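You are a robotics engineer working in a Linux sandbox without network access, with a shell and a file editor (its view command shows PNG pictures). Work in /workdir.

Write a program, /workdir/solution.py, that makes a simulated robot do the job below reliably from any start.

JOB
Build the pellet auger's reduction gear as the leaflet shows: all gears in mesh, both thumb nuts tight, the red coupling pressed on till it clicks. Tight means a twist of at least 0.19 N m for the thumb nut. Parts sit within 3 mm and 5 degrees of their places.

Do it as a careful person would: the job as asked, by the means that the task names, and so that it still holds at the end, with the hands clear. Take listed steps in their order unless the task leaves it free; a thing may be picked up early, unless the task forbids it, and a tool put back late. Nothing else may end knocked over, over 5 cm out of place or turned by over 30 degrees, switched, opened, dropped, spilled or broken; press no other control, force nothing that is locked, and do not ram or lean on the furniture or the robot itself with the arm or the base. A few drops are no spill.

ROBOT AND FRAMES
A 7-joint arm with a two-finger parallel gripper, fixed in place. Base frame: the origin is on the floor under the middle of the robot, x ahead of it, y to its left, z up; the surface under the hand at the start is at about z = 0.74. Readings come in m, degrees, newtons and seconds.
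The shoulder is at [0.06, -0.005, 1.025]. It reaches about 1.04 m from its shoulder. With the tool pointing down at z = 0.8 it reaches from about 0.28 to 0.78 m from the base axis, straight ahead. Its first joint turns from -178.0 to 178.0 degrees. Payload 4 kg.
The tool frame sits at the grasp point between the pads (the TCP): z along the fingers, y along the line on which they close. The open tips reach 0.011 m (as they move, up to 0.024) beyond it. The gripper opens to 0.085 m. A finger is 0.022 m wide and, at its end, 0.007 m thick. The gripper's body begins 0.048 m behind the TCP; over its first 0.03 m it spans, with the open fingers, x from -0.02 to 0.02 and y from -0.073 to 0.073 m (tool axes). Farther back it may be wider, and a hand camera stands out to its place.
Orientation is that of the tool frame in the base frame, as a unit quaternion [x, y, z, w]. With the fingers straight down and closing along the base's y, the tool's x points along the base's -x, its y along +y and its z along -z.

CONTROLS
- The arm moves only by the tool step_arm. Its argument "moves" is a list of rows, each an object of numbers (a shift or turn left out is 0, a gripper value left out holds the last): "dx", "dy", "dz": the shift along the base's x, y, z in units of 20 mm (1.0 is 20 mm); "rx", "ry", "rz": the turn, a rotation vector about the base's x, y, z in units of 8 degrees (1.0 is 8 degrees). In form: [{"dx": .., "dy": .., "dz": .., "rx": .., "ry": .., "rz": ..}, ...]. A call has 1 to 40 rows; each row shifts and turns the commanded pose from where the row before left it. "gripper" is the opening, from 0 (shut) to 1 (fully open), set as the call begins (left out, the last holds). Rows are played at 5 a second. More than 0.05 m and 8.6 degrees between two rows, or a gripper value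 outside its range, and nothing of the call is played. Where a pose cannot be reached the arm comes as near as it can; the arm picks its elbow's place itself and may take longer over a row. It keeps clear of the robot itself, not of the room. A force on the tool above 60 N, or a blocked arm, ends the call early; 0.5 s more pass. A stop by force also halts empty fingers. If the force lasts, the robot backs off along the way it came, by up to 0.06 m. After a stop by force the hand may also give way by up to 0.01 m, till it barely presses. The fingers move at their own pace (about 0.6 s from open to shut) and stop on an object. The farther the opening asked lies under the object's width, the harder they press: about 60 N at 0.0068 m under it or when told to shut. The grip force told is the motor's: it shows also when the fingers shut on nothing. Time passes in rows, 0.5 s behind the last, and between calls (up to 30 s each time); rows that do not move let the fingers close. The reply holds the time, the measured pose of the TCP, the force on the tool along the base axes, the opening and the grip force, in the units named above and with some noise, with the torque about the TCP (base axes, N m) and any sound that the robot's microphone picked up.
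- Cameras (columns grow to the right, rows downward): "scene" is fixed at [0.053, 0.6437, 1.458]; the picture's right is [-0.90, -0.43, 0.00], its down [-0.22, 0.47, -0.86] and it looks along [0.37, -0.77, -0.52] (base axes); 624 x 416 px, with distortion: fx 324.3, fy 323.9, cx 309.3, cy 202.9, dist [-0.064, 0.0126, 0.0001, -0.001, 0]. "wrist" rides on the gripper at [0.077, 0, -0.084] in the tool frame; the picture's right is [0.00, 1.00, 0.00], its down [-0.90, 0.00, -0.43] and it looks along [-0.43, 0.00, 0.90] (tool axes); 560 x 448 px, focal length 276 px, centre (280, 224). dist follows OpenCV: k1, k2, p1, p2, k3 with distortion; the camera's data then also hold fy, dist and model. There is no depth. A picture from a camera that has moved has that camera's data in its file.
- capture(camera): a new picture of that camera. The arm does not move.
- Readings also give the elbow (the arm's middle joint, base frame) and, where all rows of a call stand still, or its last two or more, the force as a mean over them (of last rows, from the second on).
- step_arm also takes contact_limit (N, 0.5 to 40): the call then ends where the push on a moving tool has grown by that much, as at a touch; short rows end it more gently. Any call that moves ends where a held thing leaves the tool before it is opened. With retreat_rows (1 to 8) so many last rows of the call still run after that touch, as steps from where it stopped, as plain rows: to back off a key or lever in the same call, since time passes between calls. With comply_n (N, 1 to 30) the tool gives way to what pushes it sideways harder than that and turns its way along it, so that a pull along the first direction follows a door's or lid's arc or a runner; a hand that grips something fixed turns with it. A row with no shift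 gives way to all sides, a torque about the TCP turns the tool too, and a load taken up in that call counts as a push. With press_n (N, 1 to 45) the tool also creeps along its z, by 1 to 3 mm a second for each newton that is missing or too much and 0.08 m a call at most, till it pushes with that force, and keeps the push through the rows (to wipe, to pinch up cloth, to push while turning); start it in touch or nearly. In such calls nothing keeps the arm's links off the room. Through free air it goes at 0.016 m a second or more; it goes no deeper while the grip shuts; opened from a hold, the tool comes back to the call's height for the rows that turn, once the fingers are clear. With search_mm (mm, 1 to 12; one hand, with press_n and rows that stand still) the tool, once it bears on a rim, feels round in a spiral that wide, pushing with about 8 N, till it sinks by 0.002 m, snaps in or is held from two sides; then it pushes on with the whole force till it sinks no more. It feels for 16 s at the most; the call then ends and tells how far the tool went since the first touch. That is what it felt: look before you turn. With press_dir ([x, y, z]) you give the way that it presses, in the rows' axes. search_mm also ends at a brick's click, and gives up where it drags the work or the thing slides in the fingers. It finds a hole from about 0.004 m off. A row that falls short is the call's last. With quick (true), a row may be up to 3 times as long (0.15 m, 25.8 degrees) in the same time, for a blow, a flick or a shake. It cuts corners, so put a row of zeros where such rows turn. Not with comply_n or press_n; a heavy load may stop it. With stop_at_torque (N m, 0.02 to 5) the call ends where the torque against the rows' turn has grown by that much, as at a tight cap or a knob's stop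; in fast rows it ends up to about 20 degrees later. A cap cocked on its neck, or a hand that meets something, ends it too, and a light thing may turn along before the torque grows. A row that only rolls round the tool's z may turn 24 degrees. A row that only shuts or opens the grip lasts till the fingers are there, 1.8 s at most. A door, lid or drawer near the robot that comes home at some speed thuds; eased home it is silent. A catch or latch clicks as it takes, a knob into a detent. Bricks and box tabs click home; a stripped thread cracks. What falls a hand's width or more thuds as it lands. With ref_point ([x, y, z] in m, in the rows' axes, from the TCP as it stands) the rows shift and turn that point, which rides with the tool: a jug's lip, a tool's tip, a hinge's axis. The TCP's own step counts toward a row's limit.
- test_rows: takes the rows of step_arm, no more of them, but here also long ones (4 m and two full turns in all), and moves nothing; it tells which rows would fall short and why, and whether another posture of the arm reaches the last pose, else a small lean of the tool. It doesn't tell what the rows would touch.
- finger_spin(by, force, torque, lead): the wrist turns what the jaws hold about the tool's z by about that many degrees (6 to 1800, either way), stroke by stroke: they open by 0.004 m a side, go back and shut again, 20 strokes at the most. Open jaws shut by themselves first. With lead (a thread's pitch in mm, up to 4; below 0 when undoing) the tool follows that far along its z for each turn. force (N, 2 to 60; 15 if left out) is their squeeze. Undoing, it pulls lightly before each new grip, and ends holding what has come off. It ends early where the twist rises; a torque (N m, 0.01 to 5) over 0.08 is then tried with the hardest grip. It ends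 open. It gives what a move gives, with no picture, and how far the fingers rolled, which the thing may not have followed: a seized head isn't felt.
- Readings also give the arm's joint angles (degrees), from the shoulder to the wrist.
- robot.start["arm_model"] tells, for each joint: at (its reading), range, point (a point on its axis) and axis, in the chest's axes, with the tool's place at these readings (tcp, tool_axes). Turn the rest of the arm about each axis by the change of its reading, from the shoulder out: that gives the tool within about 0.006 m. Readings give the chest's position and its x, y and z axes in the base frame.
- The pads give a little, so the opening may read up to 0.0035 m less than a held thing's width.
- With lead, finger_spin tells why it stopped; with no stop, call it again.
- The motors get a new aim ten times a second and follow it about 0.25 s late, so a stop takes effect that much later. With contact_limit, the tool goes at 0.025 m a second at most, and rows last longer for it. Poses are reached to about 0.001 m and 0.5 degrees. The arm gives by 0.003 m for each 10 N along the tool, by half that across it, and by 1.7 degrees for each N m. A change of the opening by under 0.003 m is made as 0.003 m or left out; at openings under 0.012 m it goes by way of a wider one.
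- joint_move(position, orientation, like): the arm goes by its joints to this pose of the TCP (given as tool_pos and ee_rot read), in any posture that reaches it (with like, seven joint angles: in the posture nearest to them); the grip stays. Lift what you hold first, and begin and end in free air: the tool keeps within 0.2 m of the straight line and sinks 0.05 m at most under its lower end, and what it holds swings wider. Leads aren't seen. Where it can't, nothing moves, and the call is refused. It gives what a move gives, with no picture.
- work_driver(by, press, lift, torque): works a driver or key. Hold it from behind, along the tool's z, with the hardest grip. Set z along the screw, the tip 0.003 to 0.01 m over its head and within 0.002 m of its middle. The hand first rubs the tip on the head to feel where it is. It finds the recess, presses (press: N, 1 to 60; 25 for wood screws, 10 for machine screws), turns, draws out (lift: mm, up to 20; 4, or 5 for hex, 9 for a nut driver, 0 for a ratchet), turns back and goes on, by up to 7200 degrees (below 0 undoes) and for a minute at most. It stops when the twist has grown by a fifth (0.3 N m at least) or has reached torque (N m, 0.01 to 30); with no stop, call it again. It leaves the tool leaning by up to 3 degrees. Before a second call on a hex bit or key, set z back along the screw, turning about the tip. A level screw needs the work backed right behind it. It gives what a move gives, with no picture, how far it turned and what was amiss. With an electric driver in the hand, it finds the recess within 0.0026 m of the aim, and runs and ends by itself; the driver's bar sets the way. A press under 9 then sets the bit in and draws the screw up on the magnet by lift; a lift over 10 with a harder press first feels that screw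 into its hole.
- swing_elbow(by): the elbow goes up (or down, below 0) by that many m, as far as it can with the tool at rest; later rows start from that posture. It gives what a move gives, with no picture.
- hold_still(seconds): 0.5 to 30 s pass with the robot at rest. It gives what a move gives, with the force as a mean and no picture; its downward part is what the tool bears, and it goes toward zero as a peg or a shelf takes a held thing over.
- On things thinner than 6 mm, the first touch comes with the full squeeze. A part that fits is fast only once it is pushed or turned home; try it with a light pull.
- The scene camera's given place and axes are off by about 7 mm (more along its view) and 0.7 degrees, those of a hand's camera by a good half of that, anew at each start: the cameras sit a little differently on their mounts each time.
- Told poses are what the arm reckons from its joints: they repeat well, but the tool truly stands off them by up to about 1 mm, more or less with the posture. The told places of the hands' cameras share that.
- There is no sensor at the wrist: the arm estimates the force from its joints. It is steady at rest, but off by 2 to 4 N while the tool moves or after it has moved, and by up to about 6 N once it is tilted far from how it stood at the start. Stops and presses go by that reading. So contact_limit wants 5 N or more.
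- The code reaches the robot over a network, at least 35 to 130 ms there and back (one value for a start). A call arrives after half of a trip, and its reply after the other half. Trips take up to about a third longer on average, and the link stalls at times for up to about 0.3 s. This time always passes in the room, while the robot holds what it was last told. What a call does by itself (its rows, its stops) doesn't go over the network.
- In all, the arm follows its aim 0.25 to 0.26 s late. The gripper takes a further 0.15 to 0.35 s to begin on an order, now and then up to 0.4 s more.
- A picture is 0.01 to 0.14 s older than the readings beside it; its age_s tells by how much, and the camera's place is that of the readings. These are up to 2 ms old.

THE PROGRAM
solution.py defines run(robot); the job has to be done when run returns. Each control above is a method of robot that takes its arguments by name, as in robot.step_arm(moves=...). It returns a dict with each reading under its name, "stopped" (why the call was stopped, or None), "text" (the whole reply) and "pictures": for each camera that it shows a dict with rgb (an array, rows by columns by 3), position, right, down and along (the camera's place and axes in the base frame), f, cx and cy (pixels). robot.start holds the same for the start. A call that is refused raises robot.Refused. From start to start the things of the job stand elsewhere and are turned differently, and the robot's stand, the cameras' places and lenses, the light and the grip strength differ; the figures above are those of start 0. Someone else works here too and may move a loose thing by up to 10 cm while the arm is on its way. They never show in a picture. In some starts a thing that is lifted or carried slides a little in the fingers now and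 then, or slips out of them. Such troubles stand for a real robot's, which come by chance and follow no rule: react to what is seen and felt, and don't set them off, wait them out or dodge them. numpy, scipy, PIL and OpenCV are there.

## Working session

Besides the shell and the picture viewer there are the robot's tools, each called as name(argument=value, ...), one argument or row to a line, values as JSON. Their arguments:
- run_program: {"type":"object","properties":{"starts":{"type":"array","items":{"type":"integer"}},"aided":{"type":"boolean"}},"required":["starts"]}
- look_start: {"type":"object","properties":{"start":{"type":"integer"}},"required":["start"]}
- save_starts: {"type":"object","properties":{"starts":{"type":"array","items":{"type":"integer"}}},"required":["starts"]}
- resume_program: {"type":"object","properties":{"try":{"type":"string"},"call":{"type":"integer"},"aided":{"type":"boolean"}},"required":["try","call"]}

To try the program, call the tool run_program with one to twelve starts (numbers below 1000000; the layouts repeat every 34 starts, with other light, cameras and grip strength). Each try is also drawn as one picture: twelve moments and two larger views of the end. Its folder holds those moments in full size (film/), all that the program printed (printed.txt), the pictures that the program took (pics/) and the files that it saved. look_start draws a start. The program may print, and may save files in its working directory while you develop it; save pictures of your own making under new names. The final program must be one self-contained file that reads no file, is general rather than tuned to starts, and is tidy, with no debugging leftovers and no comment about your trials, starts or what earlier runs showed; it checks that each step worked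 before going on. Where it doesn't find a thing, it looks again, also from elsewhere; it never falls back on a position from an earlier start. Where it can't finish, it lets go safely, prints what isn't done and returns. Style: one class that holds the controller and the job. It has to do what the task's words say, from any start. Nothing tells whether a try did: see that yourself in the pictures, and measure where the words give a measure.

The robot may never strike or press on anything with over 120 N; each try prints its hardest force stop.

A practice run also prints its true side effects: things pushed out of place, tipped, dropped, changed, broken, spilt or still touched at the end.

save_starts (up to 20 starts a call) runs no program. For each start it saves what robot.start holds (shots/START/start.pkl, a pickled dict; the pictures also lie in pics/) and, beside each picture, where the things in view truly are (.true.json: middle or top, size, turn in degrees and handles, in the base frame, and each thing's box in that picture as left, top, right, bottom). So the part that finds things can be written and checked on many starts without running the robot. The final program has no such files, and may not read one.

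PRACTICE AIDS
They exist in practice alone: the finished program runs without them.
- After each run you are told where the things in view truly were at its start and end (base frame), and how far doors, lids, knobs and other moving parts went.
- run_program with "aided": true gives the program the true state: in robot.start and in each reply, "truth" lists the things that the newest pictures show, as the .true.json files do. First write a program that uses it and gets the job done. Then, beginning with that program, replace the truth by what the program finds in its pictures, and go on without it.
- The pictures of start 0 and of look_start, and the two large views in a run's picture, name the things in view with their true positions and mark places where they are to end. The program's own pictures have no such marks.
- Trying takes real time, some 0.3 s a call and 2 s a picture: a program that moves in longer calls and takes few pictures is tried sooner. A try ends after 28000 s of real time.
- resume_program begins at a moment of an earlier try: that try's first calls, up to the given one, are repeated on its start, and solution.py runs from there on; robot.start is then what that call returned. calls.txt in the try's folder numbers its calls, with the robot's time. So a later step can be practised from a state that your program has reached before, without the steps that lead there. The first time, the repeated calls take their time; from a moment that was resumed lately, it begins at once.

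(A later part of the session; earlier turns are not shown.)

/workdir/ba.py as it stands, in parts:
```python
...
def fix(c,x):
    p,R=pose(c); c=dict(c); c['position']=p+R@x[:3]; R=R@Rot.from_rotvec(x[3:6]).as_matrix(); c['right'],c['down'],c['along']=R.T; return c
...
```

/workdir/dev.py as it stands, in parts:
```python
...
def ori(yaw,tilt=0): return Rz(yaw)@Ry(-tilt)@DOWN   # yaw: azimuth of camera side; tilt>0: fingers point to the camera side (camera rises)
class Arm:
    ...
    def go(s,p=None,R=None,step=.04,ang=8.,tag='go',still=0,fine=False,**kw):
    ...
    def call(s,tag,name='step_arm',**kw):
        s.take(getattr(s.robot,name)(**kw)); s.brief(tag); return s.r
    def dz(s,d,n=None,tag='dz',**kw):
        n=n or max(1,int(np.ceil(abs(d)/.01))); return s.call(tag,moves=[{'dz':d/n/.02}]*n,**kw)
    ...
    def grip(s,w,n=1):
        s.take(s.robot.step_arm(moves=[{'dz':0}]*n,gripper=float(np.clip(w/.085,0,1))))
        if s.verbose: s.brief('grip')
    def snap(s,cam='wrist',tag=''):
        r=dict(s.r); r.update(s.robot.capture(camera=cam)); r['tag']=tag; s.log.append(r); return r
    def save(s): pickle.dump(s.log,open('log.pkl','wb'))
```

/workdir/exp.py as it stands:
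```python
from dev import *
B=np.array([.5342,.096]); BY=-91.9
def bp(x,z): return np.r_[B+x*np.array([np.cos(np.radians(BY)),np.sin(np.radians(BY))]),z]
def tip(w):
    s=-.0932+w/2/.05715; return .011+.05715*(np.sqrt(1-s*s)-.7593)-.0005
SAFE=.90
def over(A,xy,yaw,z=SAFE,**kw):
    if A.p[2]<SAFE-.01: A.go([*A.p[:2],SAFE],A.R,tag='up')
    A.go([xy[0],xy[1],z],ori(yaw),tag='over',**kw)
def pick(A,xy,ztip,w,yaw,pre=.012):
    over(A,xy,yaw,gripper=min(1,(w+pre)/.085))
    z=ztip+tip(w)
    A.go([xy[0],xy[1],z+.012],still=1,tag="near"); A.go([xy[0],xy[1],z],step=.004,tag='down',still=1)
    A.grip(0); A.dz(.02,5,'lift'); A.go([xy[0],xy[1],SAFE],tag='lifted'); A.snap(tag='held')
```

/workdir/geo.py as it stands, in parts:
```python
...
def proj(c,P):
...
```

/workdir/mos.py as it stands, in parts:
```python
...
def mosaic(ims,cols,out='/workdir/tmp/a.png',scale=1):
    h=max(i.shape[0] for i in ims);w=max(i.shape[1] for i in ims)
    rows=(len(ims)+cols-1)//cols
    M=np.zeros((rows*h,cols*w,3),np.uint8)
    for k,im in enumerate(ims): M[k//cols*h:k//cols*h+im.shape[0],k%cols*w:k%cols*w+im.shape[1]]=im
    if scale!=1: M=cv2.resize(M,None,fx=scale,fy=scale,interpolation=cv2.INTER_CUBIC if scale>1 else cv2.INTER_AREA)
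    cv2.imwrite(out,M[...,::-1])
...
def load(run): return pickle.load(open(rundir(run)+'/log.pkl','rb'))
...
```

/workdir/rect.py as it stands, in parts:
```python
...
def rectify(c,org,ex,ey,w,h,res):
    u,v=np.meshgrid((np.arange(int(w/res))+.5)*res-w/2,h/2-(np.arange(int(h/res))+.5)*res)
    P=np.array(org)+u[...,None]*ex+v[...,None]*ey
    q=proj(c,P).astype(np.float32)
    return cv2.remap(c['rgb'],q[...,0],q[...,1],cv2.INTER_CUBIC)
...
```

```bash
cd /workdir; cat rect.py; python3 - <<'E'
from ba import *
L=load(6); x=np.load('tmp/x6.npy')
# rectified overview at z=.757
cams=[fix(r['pictures']['wrist'],x) for r in L[:7] if 'wrist' in r['pictures']]
print([(i,r.get('tag')) for i,r in enumerate(L)])
E
python3 mos.py 6 "range(0,6)" 3 1
```

```text
from ba import *
def rectify(c,org,ex,ey,w,h,res):
    u,v=np.meshgrid((np.arange(int(w/res))+.5)*res-w/2,h/2-(np.arange(int(h/res))+.5)*res)
    P=np.array(org)+u[...,None]*ex+v[...,None]*ey
    q=proj(c,P).astype(np.float32)
    return cv2.remap(c['rgb'],q[...,0],q[...,1],cv2.INTER_CUBIC)
def grid(im,w,h,res,step=.01):
    im=im.copy()
    for x in np.arange(-int(w/2/step)*step,w/2,step):
        X=int(round((x+w/2)/res-.5)); cv2.line(im,(X,0),(X,6),(0,255,255),1); cv2.putText(im,'%d'%round(x*1e3),(X-10,18),0,.3,(0,255,255),1)
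    return im
if __name__=='__main__':
    L=load(6); x=np.load('tmp/x6.npy')
    x[:3]=CAMR.T@np.array([-.00125,-.00123,0.0])
    C=[fix(r['pictures']['wrist'],x) for r in L]
    a=np.radians(-92); ex=np.array([np.cos(a),np.sin(a),0]); ey=np.array([-ex[1],ex[0],0])
    ims=[]
    for i in (8,13,15,18):
        ims.append(grid(rectify(C[i],[.535,.096,.7622],ex,ey,.3,.1,.0002),.3,.1,.0002))
    mosaic(ims[:3],1,'tmp/a.png')
    # triangulate holders etc: board height check through plane sweep
    def sweep(P,half,ids,zs):
        out=[]
        for z in zs:
            R=[cv2.cvtColor(rectify(C[i],[P[0],P[1],z],ex,ey,half*2,half*2,.0004),cv2.COLOR_RGB2GRAY).astype(np.float32) for i in ids]
            R=[cv2.GaussianBlur(r,(0,0),1)-cv2.GaussianBlur(r,(0,0),5) for r in R]; R=[r/np.linalg.norm(r) for r in R]
            out.append(np.linalg.norm(sum(R))/len(R))
        return zs[int(np.argmax(out))],max(out)
    zs=np.arange(.73,.77,.0002)
    print('base',sweep([.535,.096],.03,[6,8,11,13,15,16,18],zs))
    print('plate',sweep([.395,.07],.025,[19,21,22,24],zs))
    print('board',sweep([.50,.33],.02,[34,36,25],zs))
    print('table',sweep([.47,.07],.02,[6,8,11,13,15,19,21,22],zs))
[(0, None), (1, 'fingers'), (2, 'fingers'), (3, 'fingers'), (4, 'fingers'), (5, 'fingers'), (6, 'base'), (7, 'base'), (8, 'base'), (9, 'base'), (10, 'base'), (11, 'base'), (12, 'base'), (13, 'part'), (14, 'part'), (15, 'part'), (16, 'part'), (17, 'part'), (18, 'part'), (19, 'part'), (20, 'part'), (21, 'part'), (22, 'part'), (23, 'part'), (24, 'part'), (25, 'part'), (26, 'part'), (27, 'part'), (28, 'part'), (29, 'part'), (30, 'part'), (31, 'part'), (32, 'part'), (33, 'part'), (34, 'part'), (35, 'part'), (36, 'part'), (37, 'part'), (38, 'part'), (39, 'part'), (40, 'part'), (41, 'part'), (42, 'part'),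 (43, 'part'), (44, 'part'), (45, 'part'), (46, 'part')]
```

View /workdir/tmp/a.png

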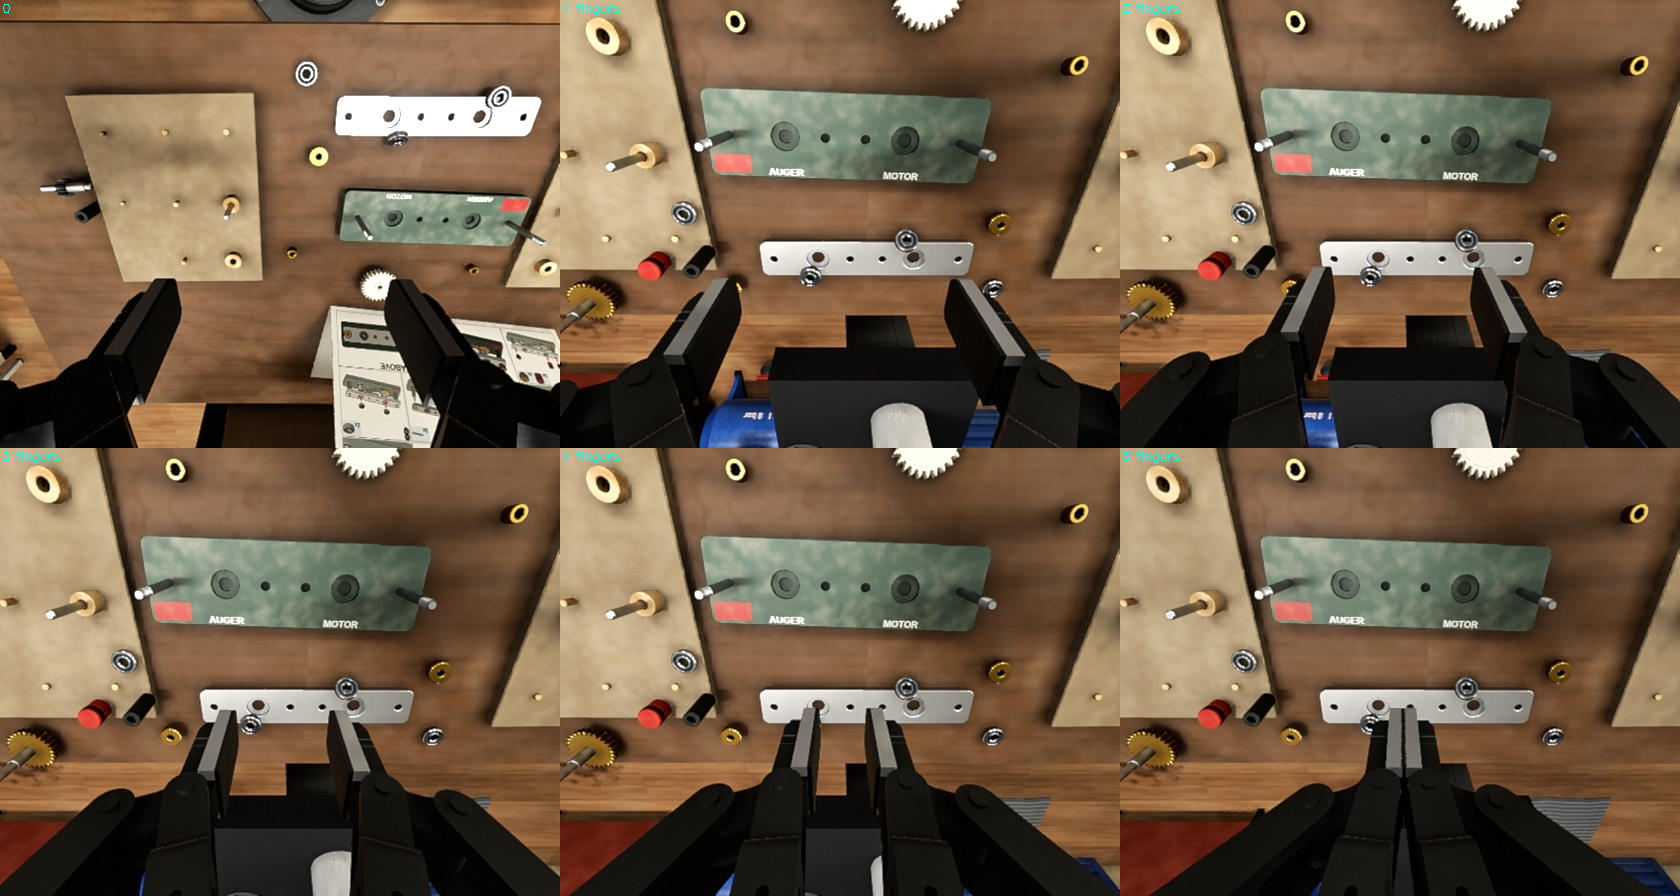

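```bash
cd /workdir; python3 - <<'E'
from ba import *
from rect import *
L=load(6); x=np.load('tmp/x6.npy'); x[:3]=CAMR.T@np.array([-.00125,-.00123,0.006])
C=[fix(r['pictures']['wrist'],x) for r in L]
c=C[5]
P=[onz(c,440.5,225,.757),onz(c,171.5,289,.757),onz(c,91,268,.776),onz(c,91,268,.764)]
print(P)
ims=[]
ex=np.array([1.,0,0]);ey=np.array([0,1.,0])
for p in P[:3]:
    p=np.round(p,3)
    sc=[]
    for i,c in enumerate(C):
        if i==0: continue
        u=proj(c,p); 
        if 20<u[0]<540 and 20<u[1]<265: sc.append((np.linalg.norm(c['position']-p),i))
    sc.sort(); print(p,sc[:5])
    for _,i in (sc*5)[:5]:
        im=rectify(C[i],p,ex,ey,.05,.05,.00016); n=im.shape[0]//2
        cv2.line(im,(n,0),(n,2*n),(0,255,255),1); cv2.line(im,(0,n),(2*n,n),(0,255,255),1); ims.append(im)
mosaic(ims,5)
E
```

```text
[array([ 0.4435, -0.0746,  0.757 ]), array([0.3551, 0.2348, 0.757 ]), array([0.3992, 0.3093, 0.776 ]), array([0.3909, 0.3191, 0.764 ])]
[ 0.444 -0.075  0.757] [(np.float64(0.17730362244744916), 22), (np.float64(0.19866041067862045), 23), (np.float64(0.2903744088026866), 12), (np.float64(0.317130416204637), 9), (np.float64(0.35011296630962474), 1)]
[0.355 0.235 0.757] [(np.float64(0.18549578168098121), 25), (np.float64(0.19842441484573972), 27), (np.float64(0.25861663931640044), 29), (np.float64(0.3315307371418914), 7)]
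[0.399 0.309 0.776] [(np.float64(0.15233669279406795), 27), (np.float64(0.15704730132539868), 28), (np.float64(0.17924698833796085), 26), (np.float64(0.18657585697424395), 29), (np.float64(0.20044026645712465), 36)]
```

View /workdir/tmp/a.png

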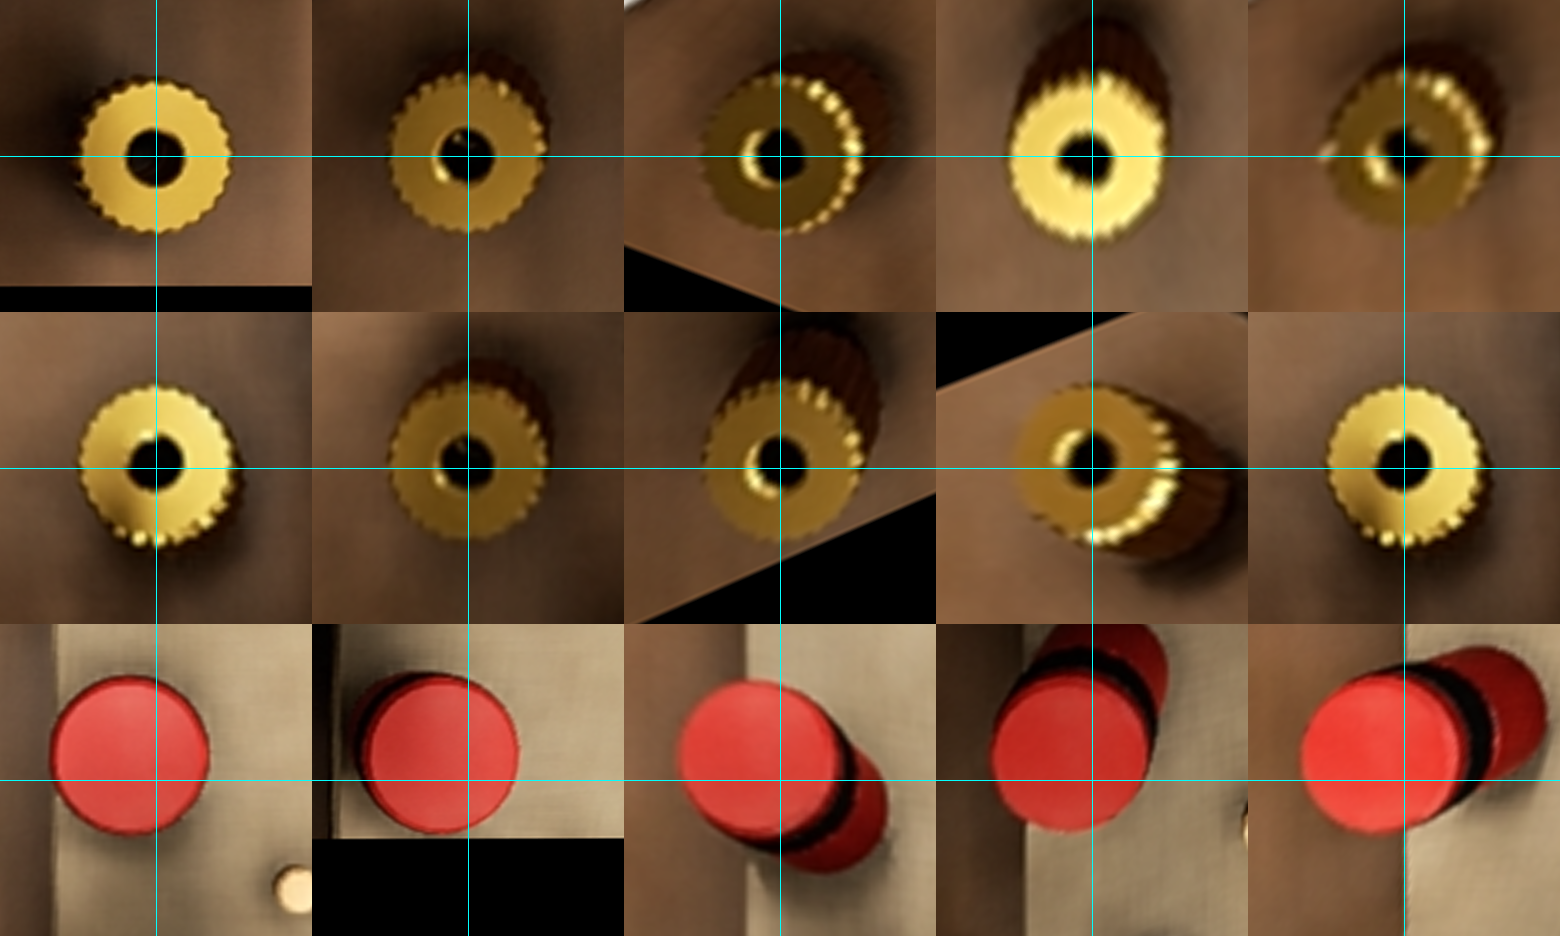

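```bash
cd /workdir; cat >> exp.py <<'E'
def touch(A,d,tag='touch',lim=5):
    A.dz(-d,int(np.ceil(d/.002)),tag,contact_limit=lim)
E
cat > solution.py <<'E'
import sys,os,time; sys.path.insert(0,'/workdir')
from exp import *
def run(robot):
    A=Arm(robot); t0=time.time()
    try:
        pick(A,[.336,.414],.817-.028,.010,50,pre=.02)
        if A.r['gripper_width']<.005: return
        over(A,bp(-.0575,0),-92)
        A.go(bp(-.0575,.759+.049+tip(.01)+.003),still=1); A.snap(tag='pre')
        touch(A,.016); A.snap(tag='in')
        A.call('press',moves=[{'dz':0}]*3,press_n=8)
        A.grip(.03); A.go([*A.p[:2],SAFE]); A.snap(tag='after')
        pick(A,[.649,.035],.757,.057,0,pre=.014)
        over(A,bp(-.0192,0),-92)
        A.go(bp(-.0192,.803+.017+tip(.057)+.003),still=1); A.snap(tag='pre')
        touch(A,.054); A.snap(tag='in')
    finally: A.save(); print(time.time()-t0)
E
```

```text
(no output)
```

resume_program(
  try="008_start2",
  call=126,
  aided=true,
)

```text
start 2: the program ran to its end; ended at 268 s after 28 calls; force stops 0; side effects: auger cluster is still touched; picture: runs/010_start2/film.png
truly, at the start (base frame, m): gear base middle [0.535, 0.096, 0.779], turned -92.0 degrees; sealed bearing middle [0.421, 0.025, 0.752], turned 124.0 degrees; sealed bearing middle [0.457, 0.268, 0.756], turned 50.0 degrees; axle pin middle [0.52, 0.287, 0.78], turned -90.0 degrees; double gear middle [0.451, 0.531, 0.753], turned -28.0 degrees; short spacer middle [0.627, 0.188, 0.746], turned -19.0 degrees; long spacer middle [0.407, 0.255, 0.772], turned -123.0 degrees; sealed bearing middle [0.373, 0.137, 0.754], turned 131.0 degrees; sealed bearing middle [0.348, -0.095, 0.744], turned 168.0 degrees; axle pin middle [0.509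, -0.193, 0.78], turned -89.0 degrees; double gear middle [0.649, 0.035, 0.753], turned -42.0 degrees; short spacer middle [0.597, -0.106, 0.746], turned -64.0 degrees; long spacer middle [0.522, -0.395, 0.76], turned -9.0 degrees; brass gear wheel middle [0.336, 0.414, 0.778], turned 143.0 degrees; motor pinion middle [0.489, -0.422, 0.753], turned -177.0 degrees; bearing plate middle [0.395, 0.07, 0.745], turned -90.0 degrees
truly, at the end (base frame, m): gear base middle [0.535, 0.096, 0.779], turned -92.0 degrees; sealed bearing middle [0.421, 0.025, 0.752], turned 124.0 degrees; axle pin middle [0.535, 0.116, 0.774], turned -173.0 degrees; double gear middle [0.451, 0.531, 0.753], turned -28.0 degrees; short spacer middle [0.534, 0.078, 0.763], turned -113.0 degrees; long spacer middle [0.407, 0.255, 0.772], turned -123.0 degrees; sealed bearing middle [0.373, 0.137, 0.754], turned 131.0 degrees; sealed bearing middle [0.533, 0.039, 0.756], turned 76.0 degrees; axle pin middle [0.534, 0.077, 0.774], turned 179.0 degrees; double gear middle [0.535, 0.115, 0.77], turned -134.0 degrees; long spacer middle [0.522, -0.395, 0.76], turned -9.0 degrees; brass gear wheel middle [0.537, 0.154, 0.789], turned 5.0 degrees; motor pinion middle [0.489, -0.422, 0.753], turned -177.0 degrees; bearing plate middle [0.395, 0.07, 0.745], turned -90.0 degrees; thumb nut middle [0.355, 0.236, 0.748], turned -151.0 degrees; thumb nut middle [0.444, -0.075, 0.748], turned 78.0 degrees

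over t 239.4 p [0.5354, 0.1541, 0.8997] e [-0.7  0.6 -0.3] [-0.2 -0.1  0.1] F [-0.4, 0.0, -2.5] T [-0.11, 0.06, 0.11] w 0.0095 55.6 q7 -93.6 
go t 240.5 p [0.5365, 0.154, 0.8355] e [0.4 0.5 0.2] [ 0.   0.3 -0.3] F [1.2, -1.1, -1.5] T [0.3, 0.17, 0.1] w 0.0095 56.0 q7 -91.1 
touch t 242.8 p [0.5369, 0.1536, 0.8242] e [  0.8   0.1 -11.1] [-0.1  0.2 -0.3] F [1.0, -1.0, -0.8] T [-0.08, 0.01, 0.17] w 0.0095 55.7 q7 -90.7 stopped in row 8: the force on the tool changed by as much as was asked; the commanded pose now lies on the row's line, as far along as the tool got
press t 244.0 p [0.537, 0.1536, 0.8242] e [  0.9   0.1 -11.1] [ 0.   0.2 -0.3] F [-0.9, -1.9, 7.0] T [-0.11, 0.07, 0.18] w 0.0095 56.1 q7 -90.7 mean force: [-0.21, -1.94, 5.07]
grip t 245.7 p [0.5369, 0.1536, 0.8243] e [  0.8   0.1 -11. ] [-0.1  0.2 -0.3] F [0.2, -0.2, 1.8] T [-0.1, 0.01, 0.18] w 0.0297 0.0 q7 -90.7 mean force: [0.3, -0.44, 1.33]
go t 246.6 p [0.536, 0.1544, 0.8966] e [-0.9  0.8 -3.4] [ 0.2 -0.1 -0.3] F [0.8, -1.2, 0.6] T [0.1, 0.03, 0.11] w 0.0297 0.0 q7 -93.5 
over t 249.7 p [0.649, 0.0346, 0.8994] e [ 0.  -0.4 -0.6] [0.2 0.  0.6] F [0.2, -0.9, 0.7] T [-0.04, 0.13, 0.1] w 0.0707 0.0 q7 0.2 
near t 251.0 p [0.6488, 0.0362, 0.7884] e [-0.2  1.2  0.1] [-0.1  0.1  0. ] F [1.4, -1.2, 0.1] T [0.12, 0.31, 0.21] w 0.0707 0.1 q7 -0.3 
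down t 252.6 p [0.6488, 0.0345, 0.7768] e [-0.2 -0.5  0.5] [-0.1  0.   0. ] F [1.2, -0.1, 0.0] T [-0.01, 0.28, 0.36] w 0.0707 0.2 q7 -0.1 
grip t 254.4 p [0.6488, 0.0345, 0.777] e [-0.2 -0.5  0.7] [-0.1  0.   0. ] F [1.1, 0.0, 0.1] T [-0.03, 0.28, 0.38] w 0.0577 56.1 q7 -0.1 mean force: [1.18, -0.09, 0.09]
lift t 256.1 p [0.6497, 0.0339, 0.7978] e [ 0.7 -1.1 21.5] [-0.1  0.   0. ] F [0.5, -1.4, -0.9] T [0.06, 0.09, -0.07] w 0.0577 55.2 q7 -0.2 
lifted t 257.3 p [0.6483, 0.0356, 0.8993] e [-0.7  0.6 -0.7] [-0.1  0.1  0. ] F [1.9, -0.8, -0.1] T [0.08, 0.31, 0.07] w 0.0577 55.6 q7 -0.9 
over t 260.4 p [0.5341, 0.1146, 0.9003] e [-0.7 -0.6  0.3] [-0.5  0.  -0.3] F [1.7, -0.7, 0.9] T [0.12, 0.22, 0.04] w 0.0577 55.1 q7 -90.7 
go t 261.5 p [0.5352, 0.1153, 0.8424] e [0.4 0.1 0.1] [ 0.2 -0.2 -0.1] F [1.8, -0.6, 1.6] T [0.05, 0.37, 0.19] w 0.0577 55.1 q7 -87.5 
touch t 267.7 p [0.5351, 0.1149, 0.7929] e [  0.3  -0.3 -49.4] [ 0.2 -0.2 -0.1] F [0.3, -0.2, 1.9] T [0.1, 0.09, 0.3] w 0.0577 55.2 q7 -85.3 stopped in row 27: the force on the tool changed by as much as was asked; the commanded pose now lies on the row's line, as far along as the tool got
47.75129747390747
```

```bash
cd /workdir; python3 mos.py 10 "range(7)" 4 1 "(70,100,490,448)"; tail -12 runs/010_start2/calls.txt;  python3 - <<'E'
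from mos import *
L=load(10)
for t in L[-1].get('truth',[]): print({k:v for k,v in t.items() if k not in('box','size')})
E
```

```text
143 249.7 s step_arm
144 251.0 s step_arm
145 252.6 s step_arm
146 254.4 s step_arm
147 256.1 s step_arm
148 257.3 s step_arm
149 257.3 s capture
150 260.4 s step_arm
151 261.5 s step_arm
152 261.6 s capture
153 267.7 s step_arm
154 267.8 s capture
{'name': 'gear base', 'centre': [0.535, 0.096, 0.779], 'yaw': -92.0, 'tilt': 0, 'foot_top_z': [0.74, 0.819]}
{'name': 'sealed bearing', 'centre': [0.421, 0.025, 0.752], 'yaw': 124.0, 'tilt': 49, 'foot_top_z': [0.735, 0.768]}
{'name': 'sealed bearing', 'centre': [0.537, 0.154, 0.755], 'yaw': -43.0, 'tilt': 0, 'foot_top_z': [0.751, 0.759]}
{'name': 'axle pin', 'centre': [0.535, 0.116, 0.774], 'yaw': -173.0, 'tilt': 0, 'foot_top_z': [0.746, 0.803]}
{'name': 'double gear', 'centre': [0.451, 0.531, 0.753], 'yaw': -28.0, 'tilt': 0, 'foot_top_z': [0.74, 0.767]}
{'name': 'short spacer', 'centre': [0.534, 0.078, 0.763], 'yaw': -113.0, 'tilt': 0, 'foot_top_z': [0.756, 0.769]}
{'name': 'long spacer', 'centre': [0.407, 0.255, 0.772], 'yaw': -123.0, 'tilt': 0, 'foot_top_z': [0.752, 0.793]}
{'name': 'sealed bearing', 'centre': [0.373, 0.137, 0.754], 'yaw': 131.0, 'tilt': 0, 'foot_top_z': [0.75, 0.758]}
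{'name': 'sealed bearing', 'centre': [0.533, 0.039, 0.756], 'yaw': 76.0, 'tilt': 1, 'foot_top_z': [0.752, 0.76]}
{'name': 'axle pin', 'centre': [0.534, 0.077, 0.774], 'yaw': 179.0, 'tilt': 0, 'foot_top_z': [0.746, 0.803]}
{'name': 'double gear', 'centre': [0.535, 0.115, 0.77], 'yaw': -134.0, 'tilt': 0, 'foot_top_z': [0.756, 0.783]}
{'name': 'long spacer', 'centre': [0.522, -0.395, 0.76], 'yaw': -9.0, 'tilt': 0, 'foot_top_z': [0.74, 0.781]}
{'name': 'brass gear wheel', 'centre': [0.537, 0.154, 0.789], 'yaw': 5.0, 'tilt': 0, 'foot_top_z': [0.75, 0.827]}
{'name': 'motor pinion', 'centre': [0.489, -0.422, 0.753], 'yaw': -177.0, 'tilt': 90, 'foot_top_z': [0.735, 0.77]}
{'name': 'bearing plate', 'centre': [0.395, 0.07, 0.745], 'yaw': -90.0, 'tilt': 0, 'foot_top_z': [0.74, 0.75]}
{'name': 'thumb nut', 'centre': [0.355, 0.236, 0.748], 'yaw': -151.0, 'tilt': 0, 'foot_top_z': [0.74, 0.757]}
```

View /workdir/tmp/a.png

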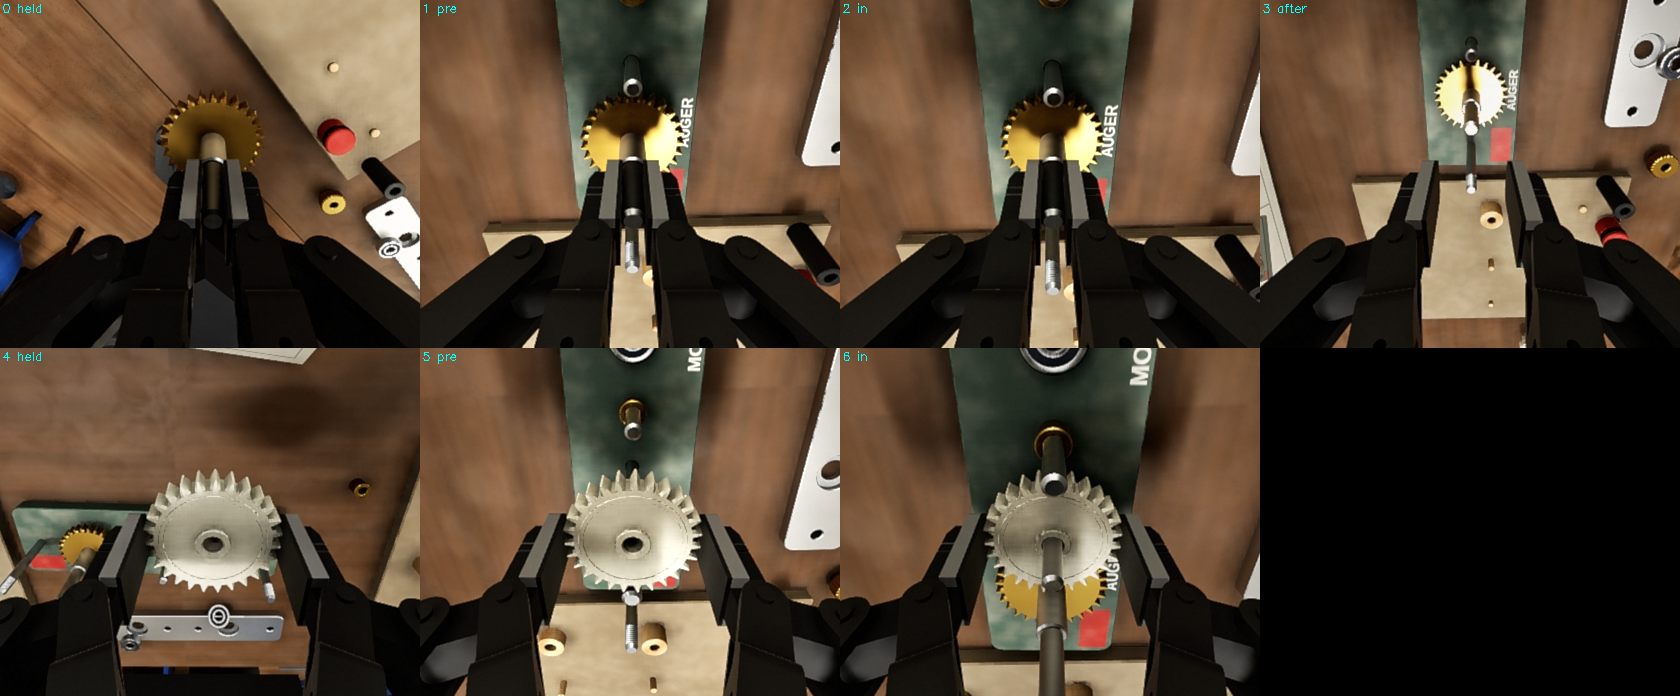

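```bash
cd /workdir; python3 - <<'E'
from ba import *
from rect import *
L=load(6); x=np.load('tmp/x6.npy'); x[:3]=CAMR.T@np.array([-.00125,-.00123,0.006])
C=[fix(r['pictures']['wrist'],x) for r in L]
ims=[]
ex=np.array([1.,0,0]);ey=np.array([0,1.,0])
for p,w in (([.489,-.422,.753],.1),([.421,.025,.752],.05)):
    p=np.array(p)
    sc=[]
    for i,c in enumerate(C):
        if i==0: continue
        u=proj(c,p); 
        if 20<u[0]<540 and 20<u[1]<265: sc.append((np.linalg.norm(c['position']-p),i))
    sc.sort(); print(p,sc[:4])
    for _,i in (sc*5)[:4]:
        im=rectify(C[i],p,ex,ey,w,w,w/400); n=im.shape[0]//2
        cv2.line(im,(n,0),(n,2*n),(0,255,255),1); cv2.line(im,(0,n),(2*n,n),(0,255,255),1); ims.append(im); print(C[i]['position']-p)
mosaic(ims,4)
E
```

```text
[ 0.489 -0.422  0.753] [(np.float64(0.18171152743045194), 44), (np.float64(0.1882876062239543), 45), (np.float64(0.19330182836009088), 46)]
[ 0.0033 -0.0619  0.1708]
[0.0769 0.0161 0.1711]
[-0.0009  0.09    0.1711]
[ 0.0033 -0.0619  0.1708]
[0.421 0.025 0.752] [(np.float64(0.17740527157640945), 19), (np.float64(0.18405564307994954), 23), (np.float64(0.19113061165862127), 24), (np.float64(0.1941807730281135), 22)]
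[-0.0192  0.0192  0.1753]
[ 0.0551 -0.0034  0.1756]
[-0.0224  0.0713  0.1759]
[-0.0202 -0.08    0.1758]
```

View /workdir/tmp/a.png

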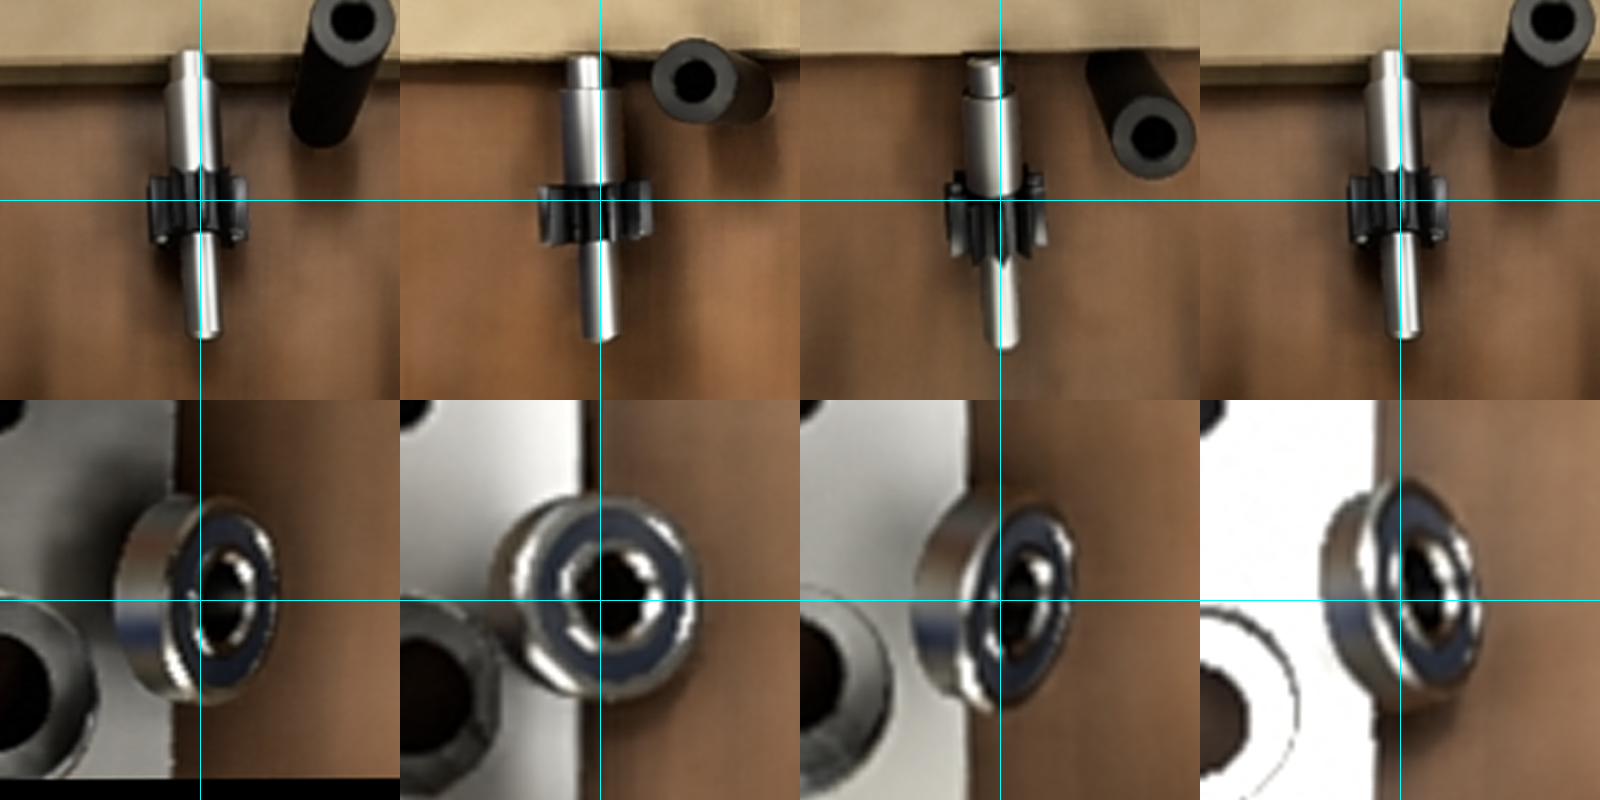

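```bash
cd /workdir; cat > solution.py <<'E'
import sys,os,time; sys.path.insert(0,'/workdir')
from exp import *
def run(robot):
    A=Arm(robot); t0=time.time()
    def chk():
        if A.r['gripper_width']<.005: raise RuntimeError('lost')
    try:
        A.grip(.068); A.go([*A.p[:2],SAFE]); A.snap(tag='after')
        pick(A,[.597,-.106],.744,.0145,0); chk()
        over(A,bp(-.0192,0),-92)
        A.go(bp(-.0192,.803+.004+tip(.0145)+.003),still=1); A.snap(tag='pre')
        touch(A,.026); A.snap(tag='in')
        A.grip(.024); A.go([*A.p[:2],SAFE])
        pick(A,[.451,.531],.757,.057,50,pre=.014); chk()
        over(A,bp(.0192,0),-92)
        A.go(bp(.0192,.803+.017+tip(.057)+.003),still=1); A.snap(tag='pre')
        touch(A,.040); A.snap(tag='in')
    finally: A.save(); print(time.time()-t0)
E
```

```text
(no output)
```

resume_program(
  try="010_start2",
  call=153,
  aided=true,
)

```text
start 2: the program ran to its end; ended at 308 s after 29 calls; force stops 0; side effects: auger cluster is still touched; picture: runs/011_start2/film.png
truly, at the start (base frame, m): gear base middle [0.535, 0.096, 0.779], turned -92.0 degrees; sealed bearing middle [0.421, 0.025, 0.752], turned 124.0 degrees; sealed bearing middle [0.457, 0.268, 0.756], turned 50.0 degrees; axle pin middle [0.52, 0.287, 0.78], turned -90.0 degrees; double gear middle [0.451, 0.531, 0.753], turned -28.0 degrees; short spacer middle [0.627, 0.188, 0.746], turned -19.0 degrees; long spacer middle [0.407, 0.255, 0.772], turned -123.0 degrees; sealed bearing middle [0.373, 0.137, 0.754], turned 131.0 degrees; sealed bearing middle [0.348, -0.095, 0.744], turned 168.0 degrees; axle pin middle [0.509, -0.193, 0.78], turned -89.0 degrees; double gear middle [0.649, 0.035, 0.753],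 turned -42.0 degrees; short spacer middle [0.597, -0.106, 0.746], turned -64.0 degrees; long spacer middle [0.522, -0.395, 0.76], turned -9.0 degrees; brass gear wheel middle [0.336, 0.414, 0.778], turned 143.0 degrees; motor pinion middle [0.489, -0.422, 0.753], turned -177.0 degrees; bearing plate middle [0.395, 0.07, 0.745], turned -90.0 degrees
truly, at the end (base frame, m): gear base middle [0.535, 0.096, 0.779], turned -92.0 degrees; sealed bearing middle [0.421, 0.025, 0.752], turned 124.0 degrees; double gear middle [0.534, 0.072, 0.817], turned -172.0 degrees; short spacer middle [0.534, 0.078, 0.762], turned -112.0 degrees; long spacer middle [0.407, 0.255, 0.772], turned -123.0 degrees; sealed bearing middle [0.373, 0.137, 0.754], turned 131.0 degrees; sealed bearing middle [0.533, 0.039, 0.756], turned 76.0 degrees; double gear middle [0.536, 0.116, 0.769], turned -129.0 degrees; short spacer middle [0.536, 0.116, 0.789], turned -156.0 degrees; long spacer middle [0.522, -0.395, 0.76], turned -9.0 degrees; brass gear wheel middle [0.537, 0.154, 0.789], turned 4.0 degrees; motor pinion middle [0.489, -0.422, 0.753], turned -177.0 degrees; bearing plate middle [0.395, 0.07, 0.745], turned -90.0 degrees; thumb nut middle [0.355, 0.236, 0.748], turned -151.0 degrees; thumb nut middle [0.444, -0.075, 0.748], turned 78.0 degrees; drive coupling middle [0.395, 0.313, 0.764], turned 93.0 degrees
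] w 0.0147 55.5 q7 14.1 
lifted t 279.3 p [0.5969, -0.1064, 0.8992] e [-0.1 -0.4 -0.8] [-0.2  0.3  0.2] F [1.0, -2.0, 1.3] T [0.28, 0.24, 0.15] w 0.0147 55.6 q7 13.6 
over t 282.3 p [0.5339, 0.1157, 0.9005] e [-0.9  0.5  0.5] [-0.  -0.3 -0.1] F [0.7, -0.2, 2.0] T [-0.01, 0.01, 0.06] w 0.0147 55.1 q7 -90.8 
go t 284.2 p [0.5352, 0.1148, 0.8352] e [ 0.4 -0.4  1. ] [0.  0.2 0.1] F [1.5, -0.3, 1.3] T [-0.15, 0.31, 0.01] w 0.0147 56.0 q7 -88.0 
touch t 287.6 p [0.5356, 0.1151, 0.811] e [  0.8  -0.1 -23.2] [-0.1  0.2  0.1] F [0.3, -1.4, 2.6] T [0.13, 0.19, 0.13] w 0.0147 55.7 q7 -87.1 stopped in row 13: the force on the tool changed by as much as was asked; the commanded pose now lies on the row's line, as far along as the tool got
grip t 288.8 p [0.5356, 0.1151, 0.811] e [  0.8  -0.1 -23.2] [-0.1  0.2  0.1] F [0.4, -1.3, 2.4] T [0.11, 0.19, 0.14] w 0.0245 0.0 q7 -87.1 mean force: [0.43, -1.31, 2.43]
go t 290.0 p [0.5352, 0.1157, 0.9004] e [-0.4  0.6  0.4] [-0.  -0.2  0.1] F [0.9, -1.2, 0.3] T [0.1, 0.07, 0.09] w 0.0245 0.1 q7 -90.6 
over t 294.1 p [0.4505, 0.5315, 0.8999] e [-0.5  0.5 -0.1] [ 0.2 -0.1  0.3] F [0.5, -2.1, -0.1] T [0.21, 0.08, 0.0] w 0.0707 0.0 q7 -6.4 
near t 295.5 p [0.4511, 0.5306, 0.7884] e [ 0.1 -0.4  0.1] [-0.   0.1 -0.5] F [-0.2, -1.0, 0.3] T [0.11, -0.02, 0.06] w 0.0707 0.0 q7 -7.5 
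down t 297.0 p [0.451, 0.5307, 0.7765] e [ 0.  -0.3  0.2] [-0.2  0.2  0.1] F [-0.3, -0.6, 0.7] T [0.08, -0.03, 0.22] w 0.0707 0.0 q7 -7.1 
grip t 298.7 p [0.451, 0.5307, 0.7767] e [ 0.  -0.3  0.4] [-0.2  0.1  0.1] F [0.0, -0.5, 0.8] T [0.05, 0.01, 0.21] w 0.0577 55.9 q7 -7.1 mean force: [-0.18, -0.61, 0.64]
lift t 300.4 p [0.4516, 0.5312, 0.7968] e [ 0.6  0.2 20.5] [-0.2  0.1  0.1] F [0.0, -0.7, 0.1] T [0.16, -0.06, -0.09] w 0.0577 55.8 q7 -7.0 
lifted t 301.6 p [0.4507, 0.5305, 0.9003] e [-0.3 -0.5  0.3] [ 0.  -0.1  0.1] F [-0.5, -0.4, 0.3] T [-0.02, -0.04, 0.08] w 0.0577 56.1 q7 -6.4 
over t 305.8 p [0.5334, 0.0771, 0.9002] e [-0.2  0.3  0.2] [ 0.2 -0.   0.1] F [0.2, -0.8, -1.5] T [0.06, 0.18, 0.11] w 0.0577 55.8 q7 -86.2 
go t 306.9 p [0.5335, 0.0767, 0.8422] e [-0.1 -0.1 -0.1] [ 0.2 -0.   0.2] F [0.3, -1.2, 0.6] T [0.22, 0.03, 0.1] w 0.0577 55.5 q7 -83.7 
touch t 308.4 p [0.5343, 0.077, 0.8398] e [ 0.7  0.2 -2.5] [ 0.2 -0.   0.3] F [0.3, -0.9, 1.8] T [0.12, 0.05, 0.19] w 0.0577 55.9 q7 -83.6 stopped in row 4: the force on the tool changed by as much as was asked; the commanded pose now lies on the row's line, as far along as the tool got
51.08151340484619
```

```bash
cd /workdir; python3 mos.py 11 "range(7)" 4 1 "(70,100,490,448)"; tail -8 runs/011_start2/calls.txt;  python3 - <<'E'
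from mos import *
L=load(11)
for r in L[-3:]:
  print(r['tool_pos'],[{k:v for k,v in t.items() if k not in('box','size','name')} for t in r['truth'] if t['name']=='double gear'])
E
```

```text
175 300.4 s step_arm
176 301.6 s step_arm
177 301.6 s capture
178 305.8 s step_arm
179 306.9 s step_arm
180 307.0 s capture
181 308.4 s step_arm
182 308.4 s capture
[0.4507, 0.5305, 0.9003] [{'centre': [0.454, 0.535, 0.877], 'yaw': -30.0, 'tilt': 1, 'foot_top_z': [0.863, 0.891]}, {'centre': [0.536, 0.116, 0.769], 'yaw': -129.0, 'tilt': 0, 'foot_top_z': [0.756, 0.783]}]
[0.5335, 0.0767, 0.8422] [{'centre': [0.533, 0.072, 0.819], 'yaw': -172.0, 'tilt': 1, 'foot_top_z': [0.805, 0.832]}, {'centre': [0.536, 0.116, 0.769], 'yaw': -129.0, 'tilt': 0, 'foot_top_z': [0.756, 0.783]}]
[0.5343, 0.077, 0.8398] [{'centre': [0.534, 0.072, 0.817], 'yaw': -172.0, 'tilt': 0, 'foot_top_z': [0.803, 0.83]}, {'centre': [0.536, 0.116, 0.769], 'yaw': -129.0, 'tilt': 0, 'foot_top_z': [0.756, 0.783]}]
```

View /workdir/tmp/a.png

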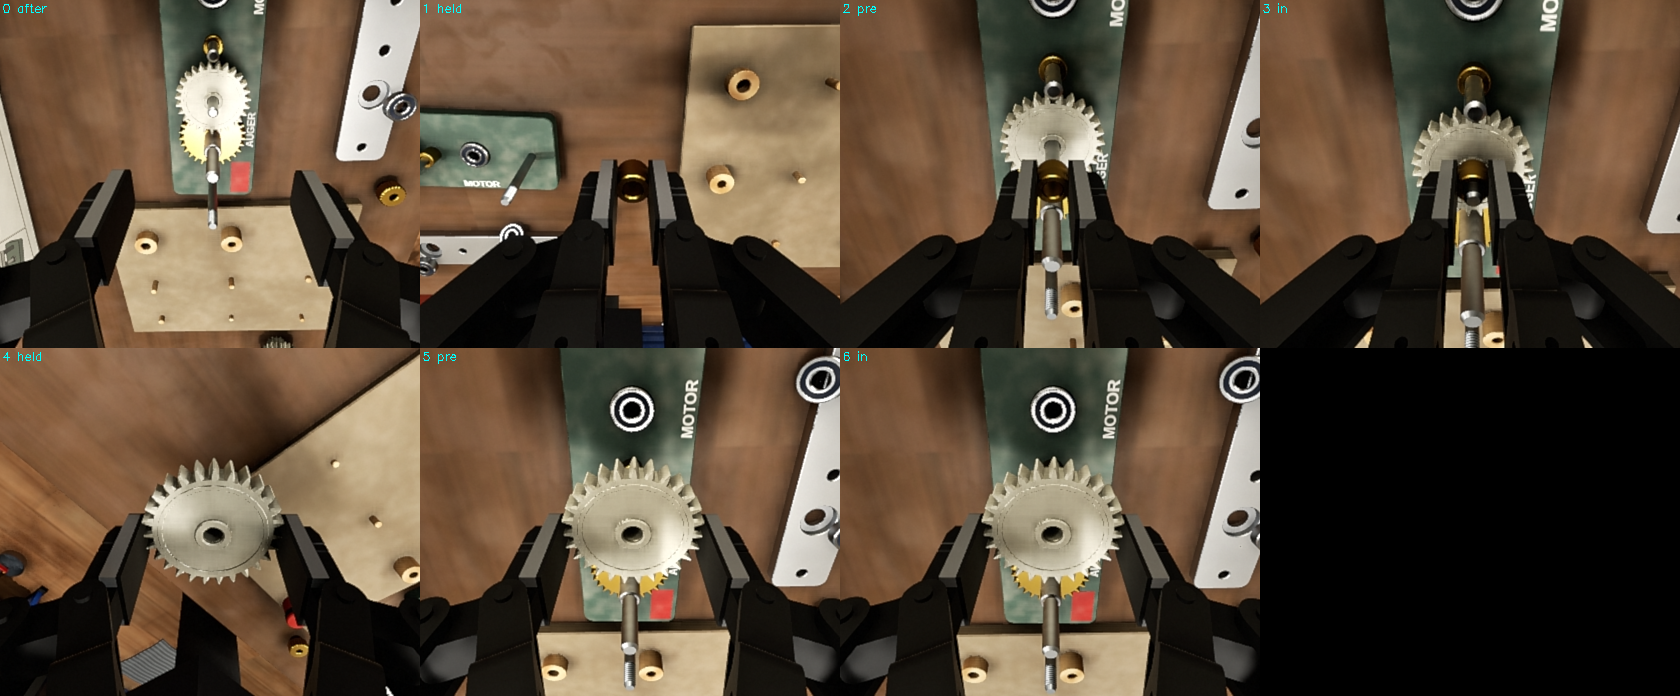

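```bash
cd /workdir; cat > solution.py <<'E'
import sys,os,time; sys.path.insert(0,'/workdir')
from exp import *
def run(robot):
    A=Arm(robot); t0=time.time()
    def chk():
        if A.r['gripper_width']<.005: raise RuntimeError('lost')
    try:
        A.go(bp(.0192-.0047,.803+.017+tip(.057)+.003),ori(-92),still=1); A.snap(tag='pre')
        touch(A,.040); A.snap(tag='in')
        for k in range(3):
            if A.p[2]<.808: break
            A.call('turn',moves=[{'rz':(1,-2,2)[k]*.5}]*3,press_n=4,ref_point=list(.0047*A.R[:,0])); touch(A,.012)
        A.snap(tag='in')
    finally: A.save(); print(time.time()-t0)
E
```

```text
(no output)
```

resume_program(
  try="011_start2",
  call=179,
  aided=true,
)

```text
start 2: the program ran to its end; ended at 313 s after 5 calls; force stops 0; side effects: auger cluster is still touched; picture: runs/012_start2/film.png
truly, at the start (base frame, m): gear base middle [0.535, 0.096, 0.779], turned -92.0 degrees; sealed bearing middle [0.421, 0.025, 0.752], turned 124.0 degrees; sealed bearing middle [0.457, 0.268, 0.756], turned 50.0 degrees; axle pin middle [0.52, 0.287, 0.78], turned -90.0 degrees; double gear middle [0.451, 0.531, 0.753], turned -28.0 degrees; short spacer middle [0.627, 0.188, 0.746], turned -19.0 degrees; long spacer middle [0.407, 0.255, 0.772], turned -123.0 degrees; sealed bearing middle [0.373, 0.137, 0.754], turned 131.0 degrees; sealed bearing middle [0.348, -0.095, 0.744], turned 168.0 degrees; axle pin middle [0.509, -0.193, 0.78], turned -89.0 degrees; double gear middle [0.649, 0.035, 0.753], turned -42.0 degrees; short spacer middle [0.597, -0.106, 0.746], turned -64.0 degrees; long spacer middle [0.522, -0.395, 0.76], turned -9.0 degrees; brass gear wheel middle [0.336,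 0.414, 0.778], turned 143.0 degrees; motor pinion middle [0.489, -0.422, 0.753], turned -177.0 degrees; bearing plate middle [0.395, 0.07, 0.745], turned -90.0 degrees
truly, at the end (base frame, m): gear base middle [0.535, 0.096, 0.779], turned -92.0 degrees; sealed bearing middle [0.421, 0.025, 0.752], turned 124.0 degrees; axle pin middle [0.535, 0.116, 0.775], turned -173.0 degrees; double gear middle [0.534, 0.078, 0.783], turned -172.0 degrees; long spacer middle [0.407, 0.255, 0.772], turned -123.0 degrees; sealed bearing middle [0.373, 0.137, 0.754], turned 131.0 degrees; sealed bearing middle [0.533, 0.039, 0.756], turned 76.0 degrees; axle pin middle [0.534, 0.077, 0.774], turned 179.0 degrees; double gear middle [0.535, 0.116, 0.769], turned -127.0 degrees; short spacer middle [0.536, 0.116, 0.789], turned -159.0 degrees; long spacer middle [0.522, -0.395, 0.76], turned -9.0 degrees; brass gear wheel middle [0.537, 0.154, 0.789], turned 1.0 degrees; motor pinion middle [0.489, -0.422, 0.753], turned -177.0 degrees; bearing plate middle [0.395, 0.07, 0.745], turned -90.0 degrees; thumb nut middle [0.355, 0.236, 0.748], turned -151.0 degrees; thumb nut middle [0.444, -0.075, 0.748], turned 78.0 degrees
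go t 307.9 p [0.5332, 0.0813, 0.8429] e [-0.5 -0.2  0.6] [ 0.1 -0.1  0.1] F [0.0, -0.8, 0.9] T [0.11, -0.01, 0.03] w 0.0577 55.5 q7 -84.6 
touch t 312.8 p [0.5341, 0.0817, 0.8058] e [  0.4   0.2 -36.5] [0.  0.  0.1] F [-0.3, -1.9, 0.6] T [0.25, 0.02, 0.25] w 0.0577 55.3 q7 -83.0 stopped in row 20: the force on the tool changed by as much as was asked; the commanded pose now lies on the row's line, as far along as the tool got
17.10007119178772
```

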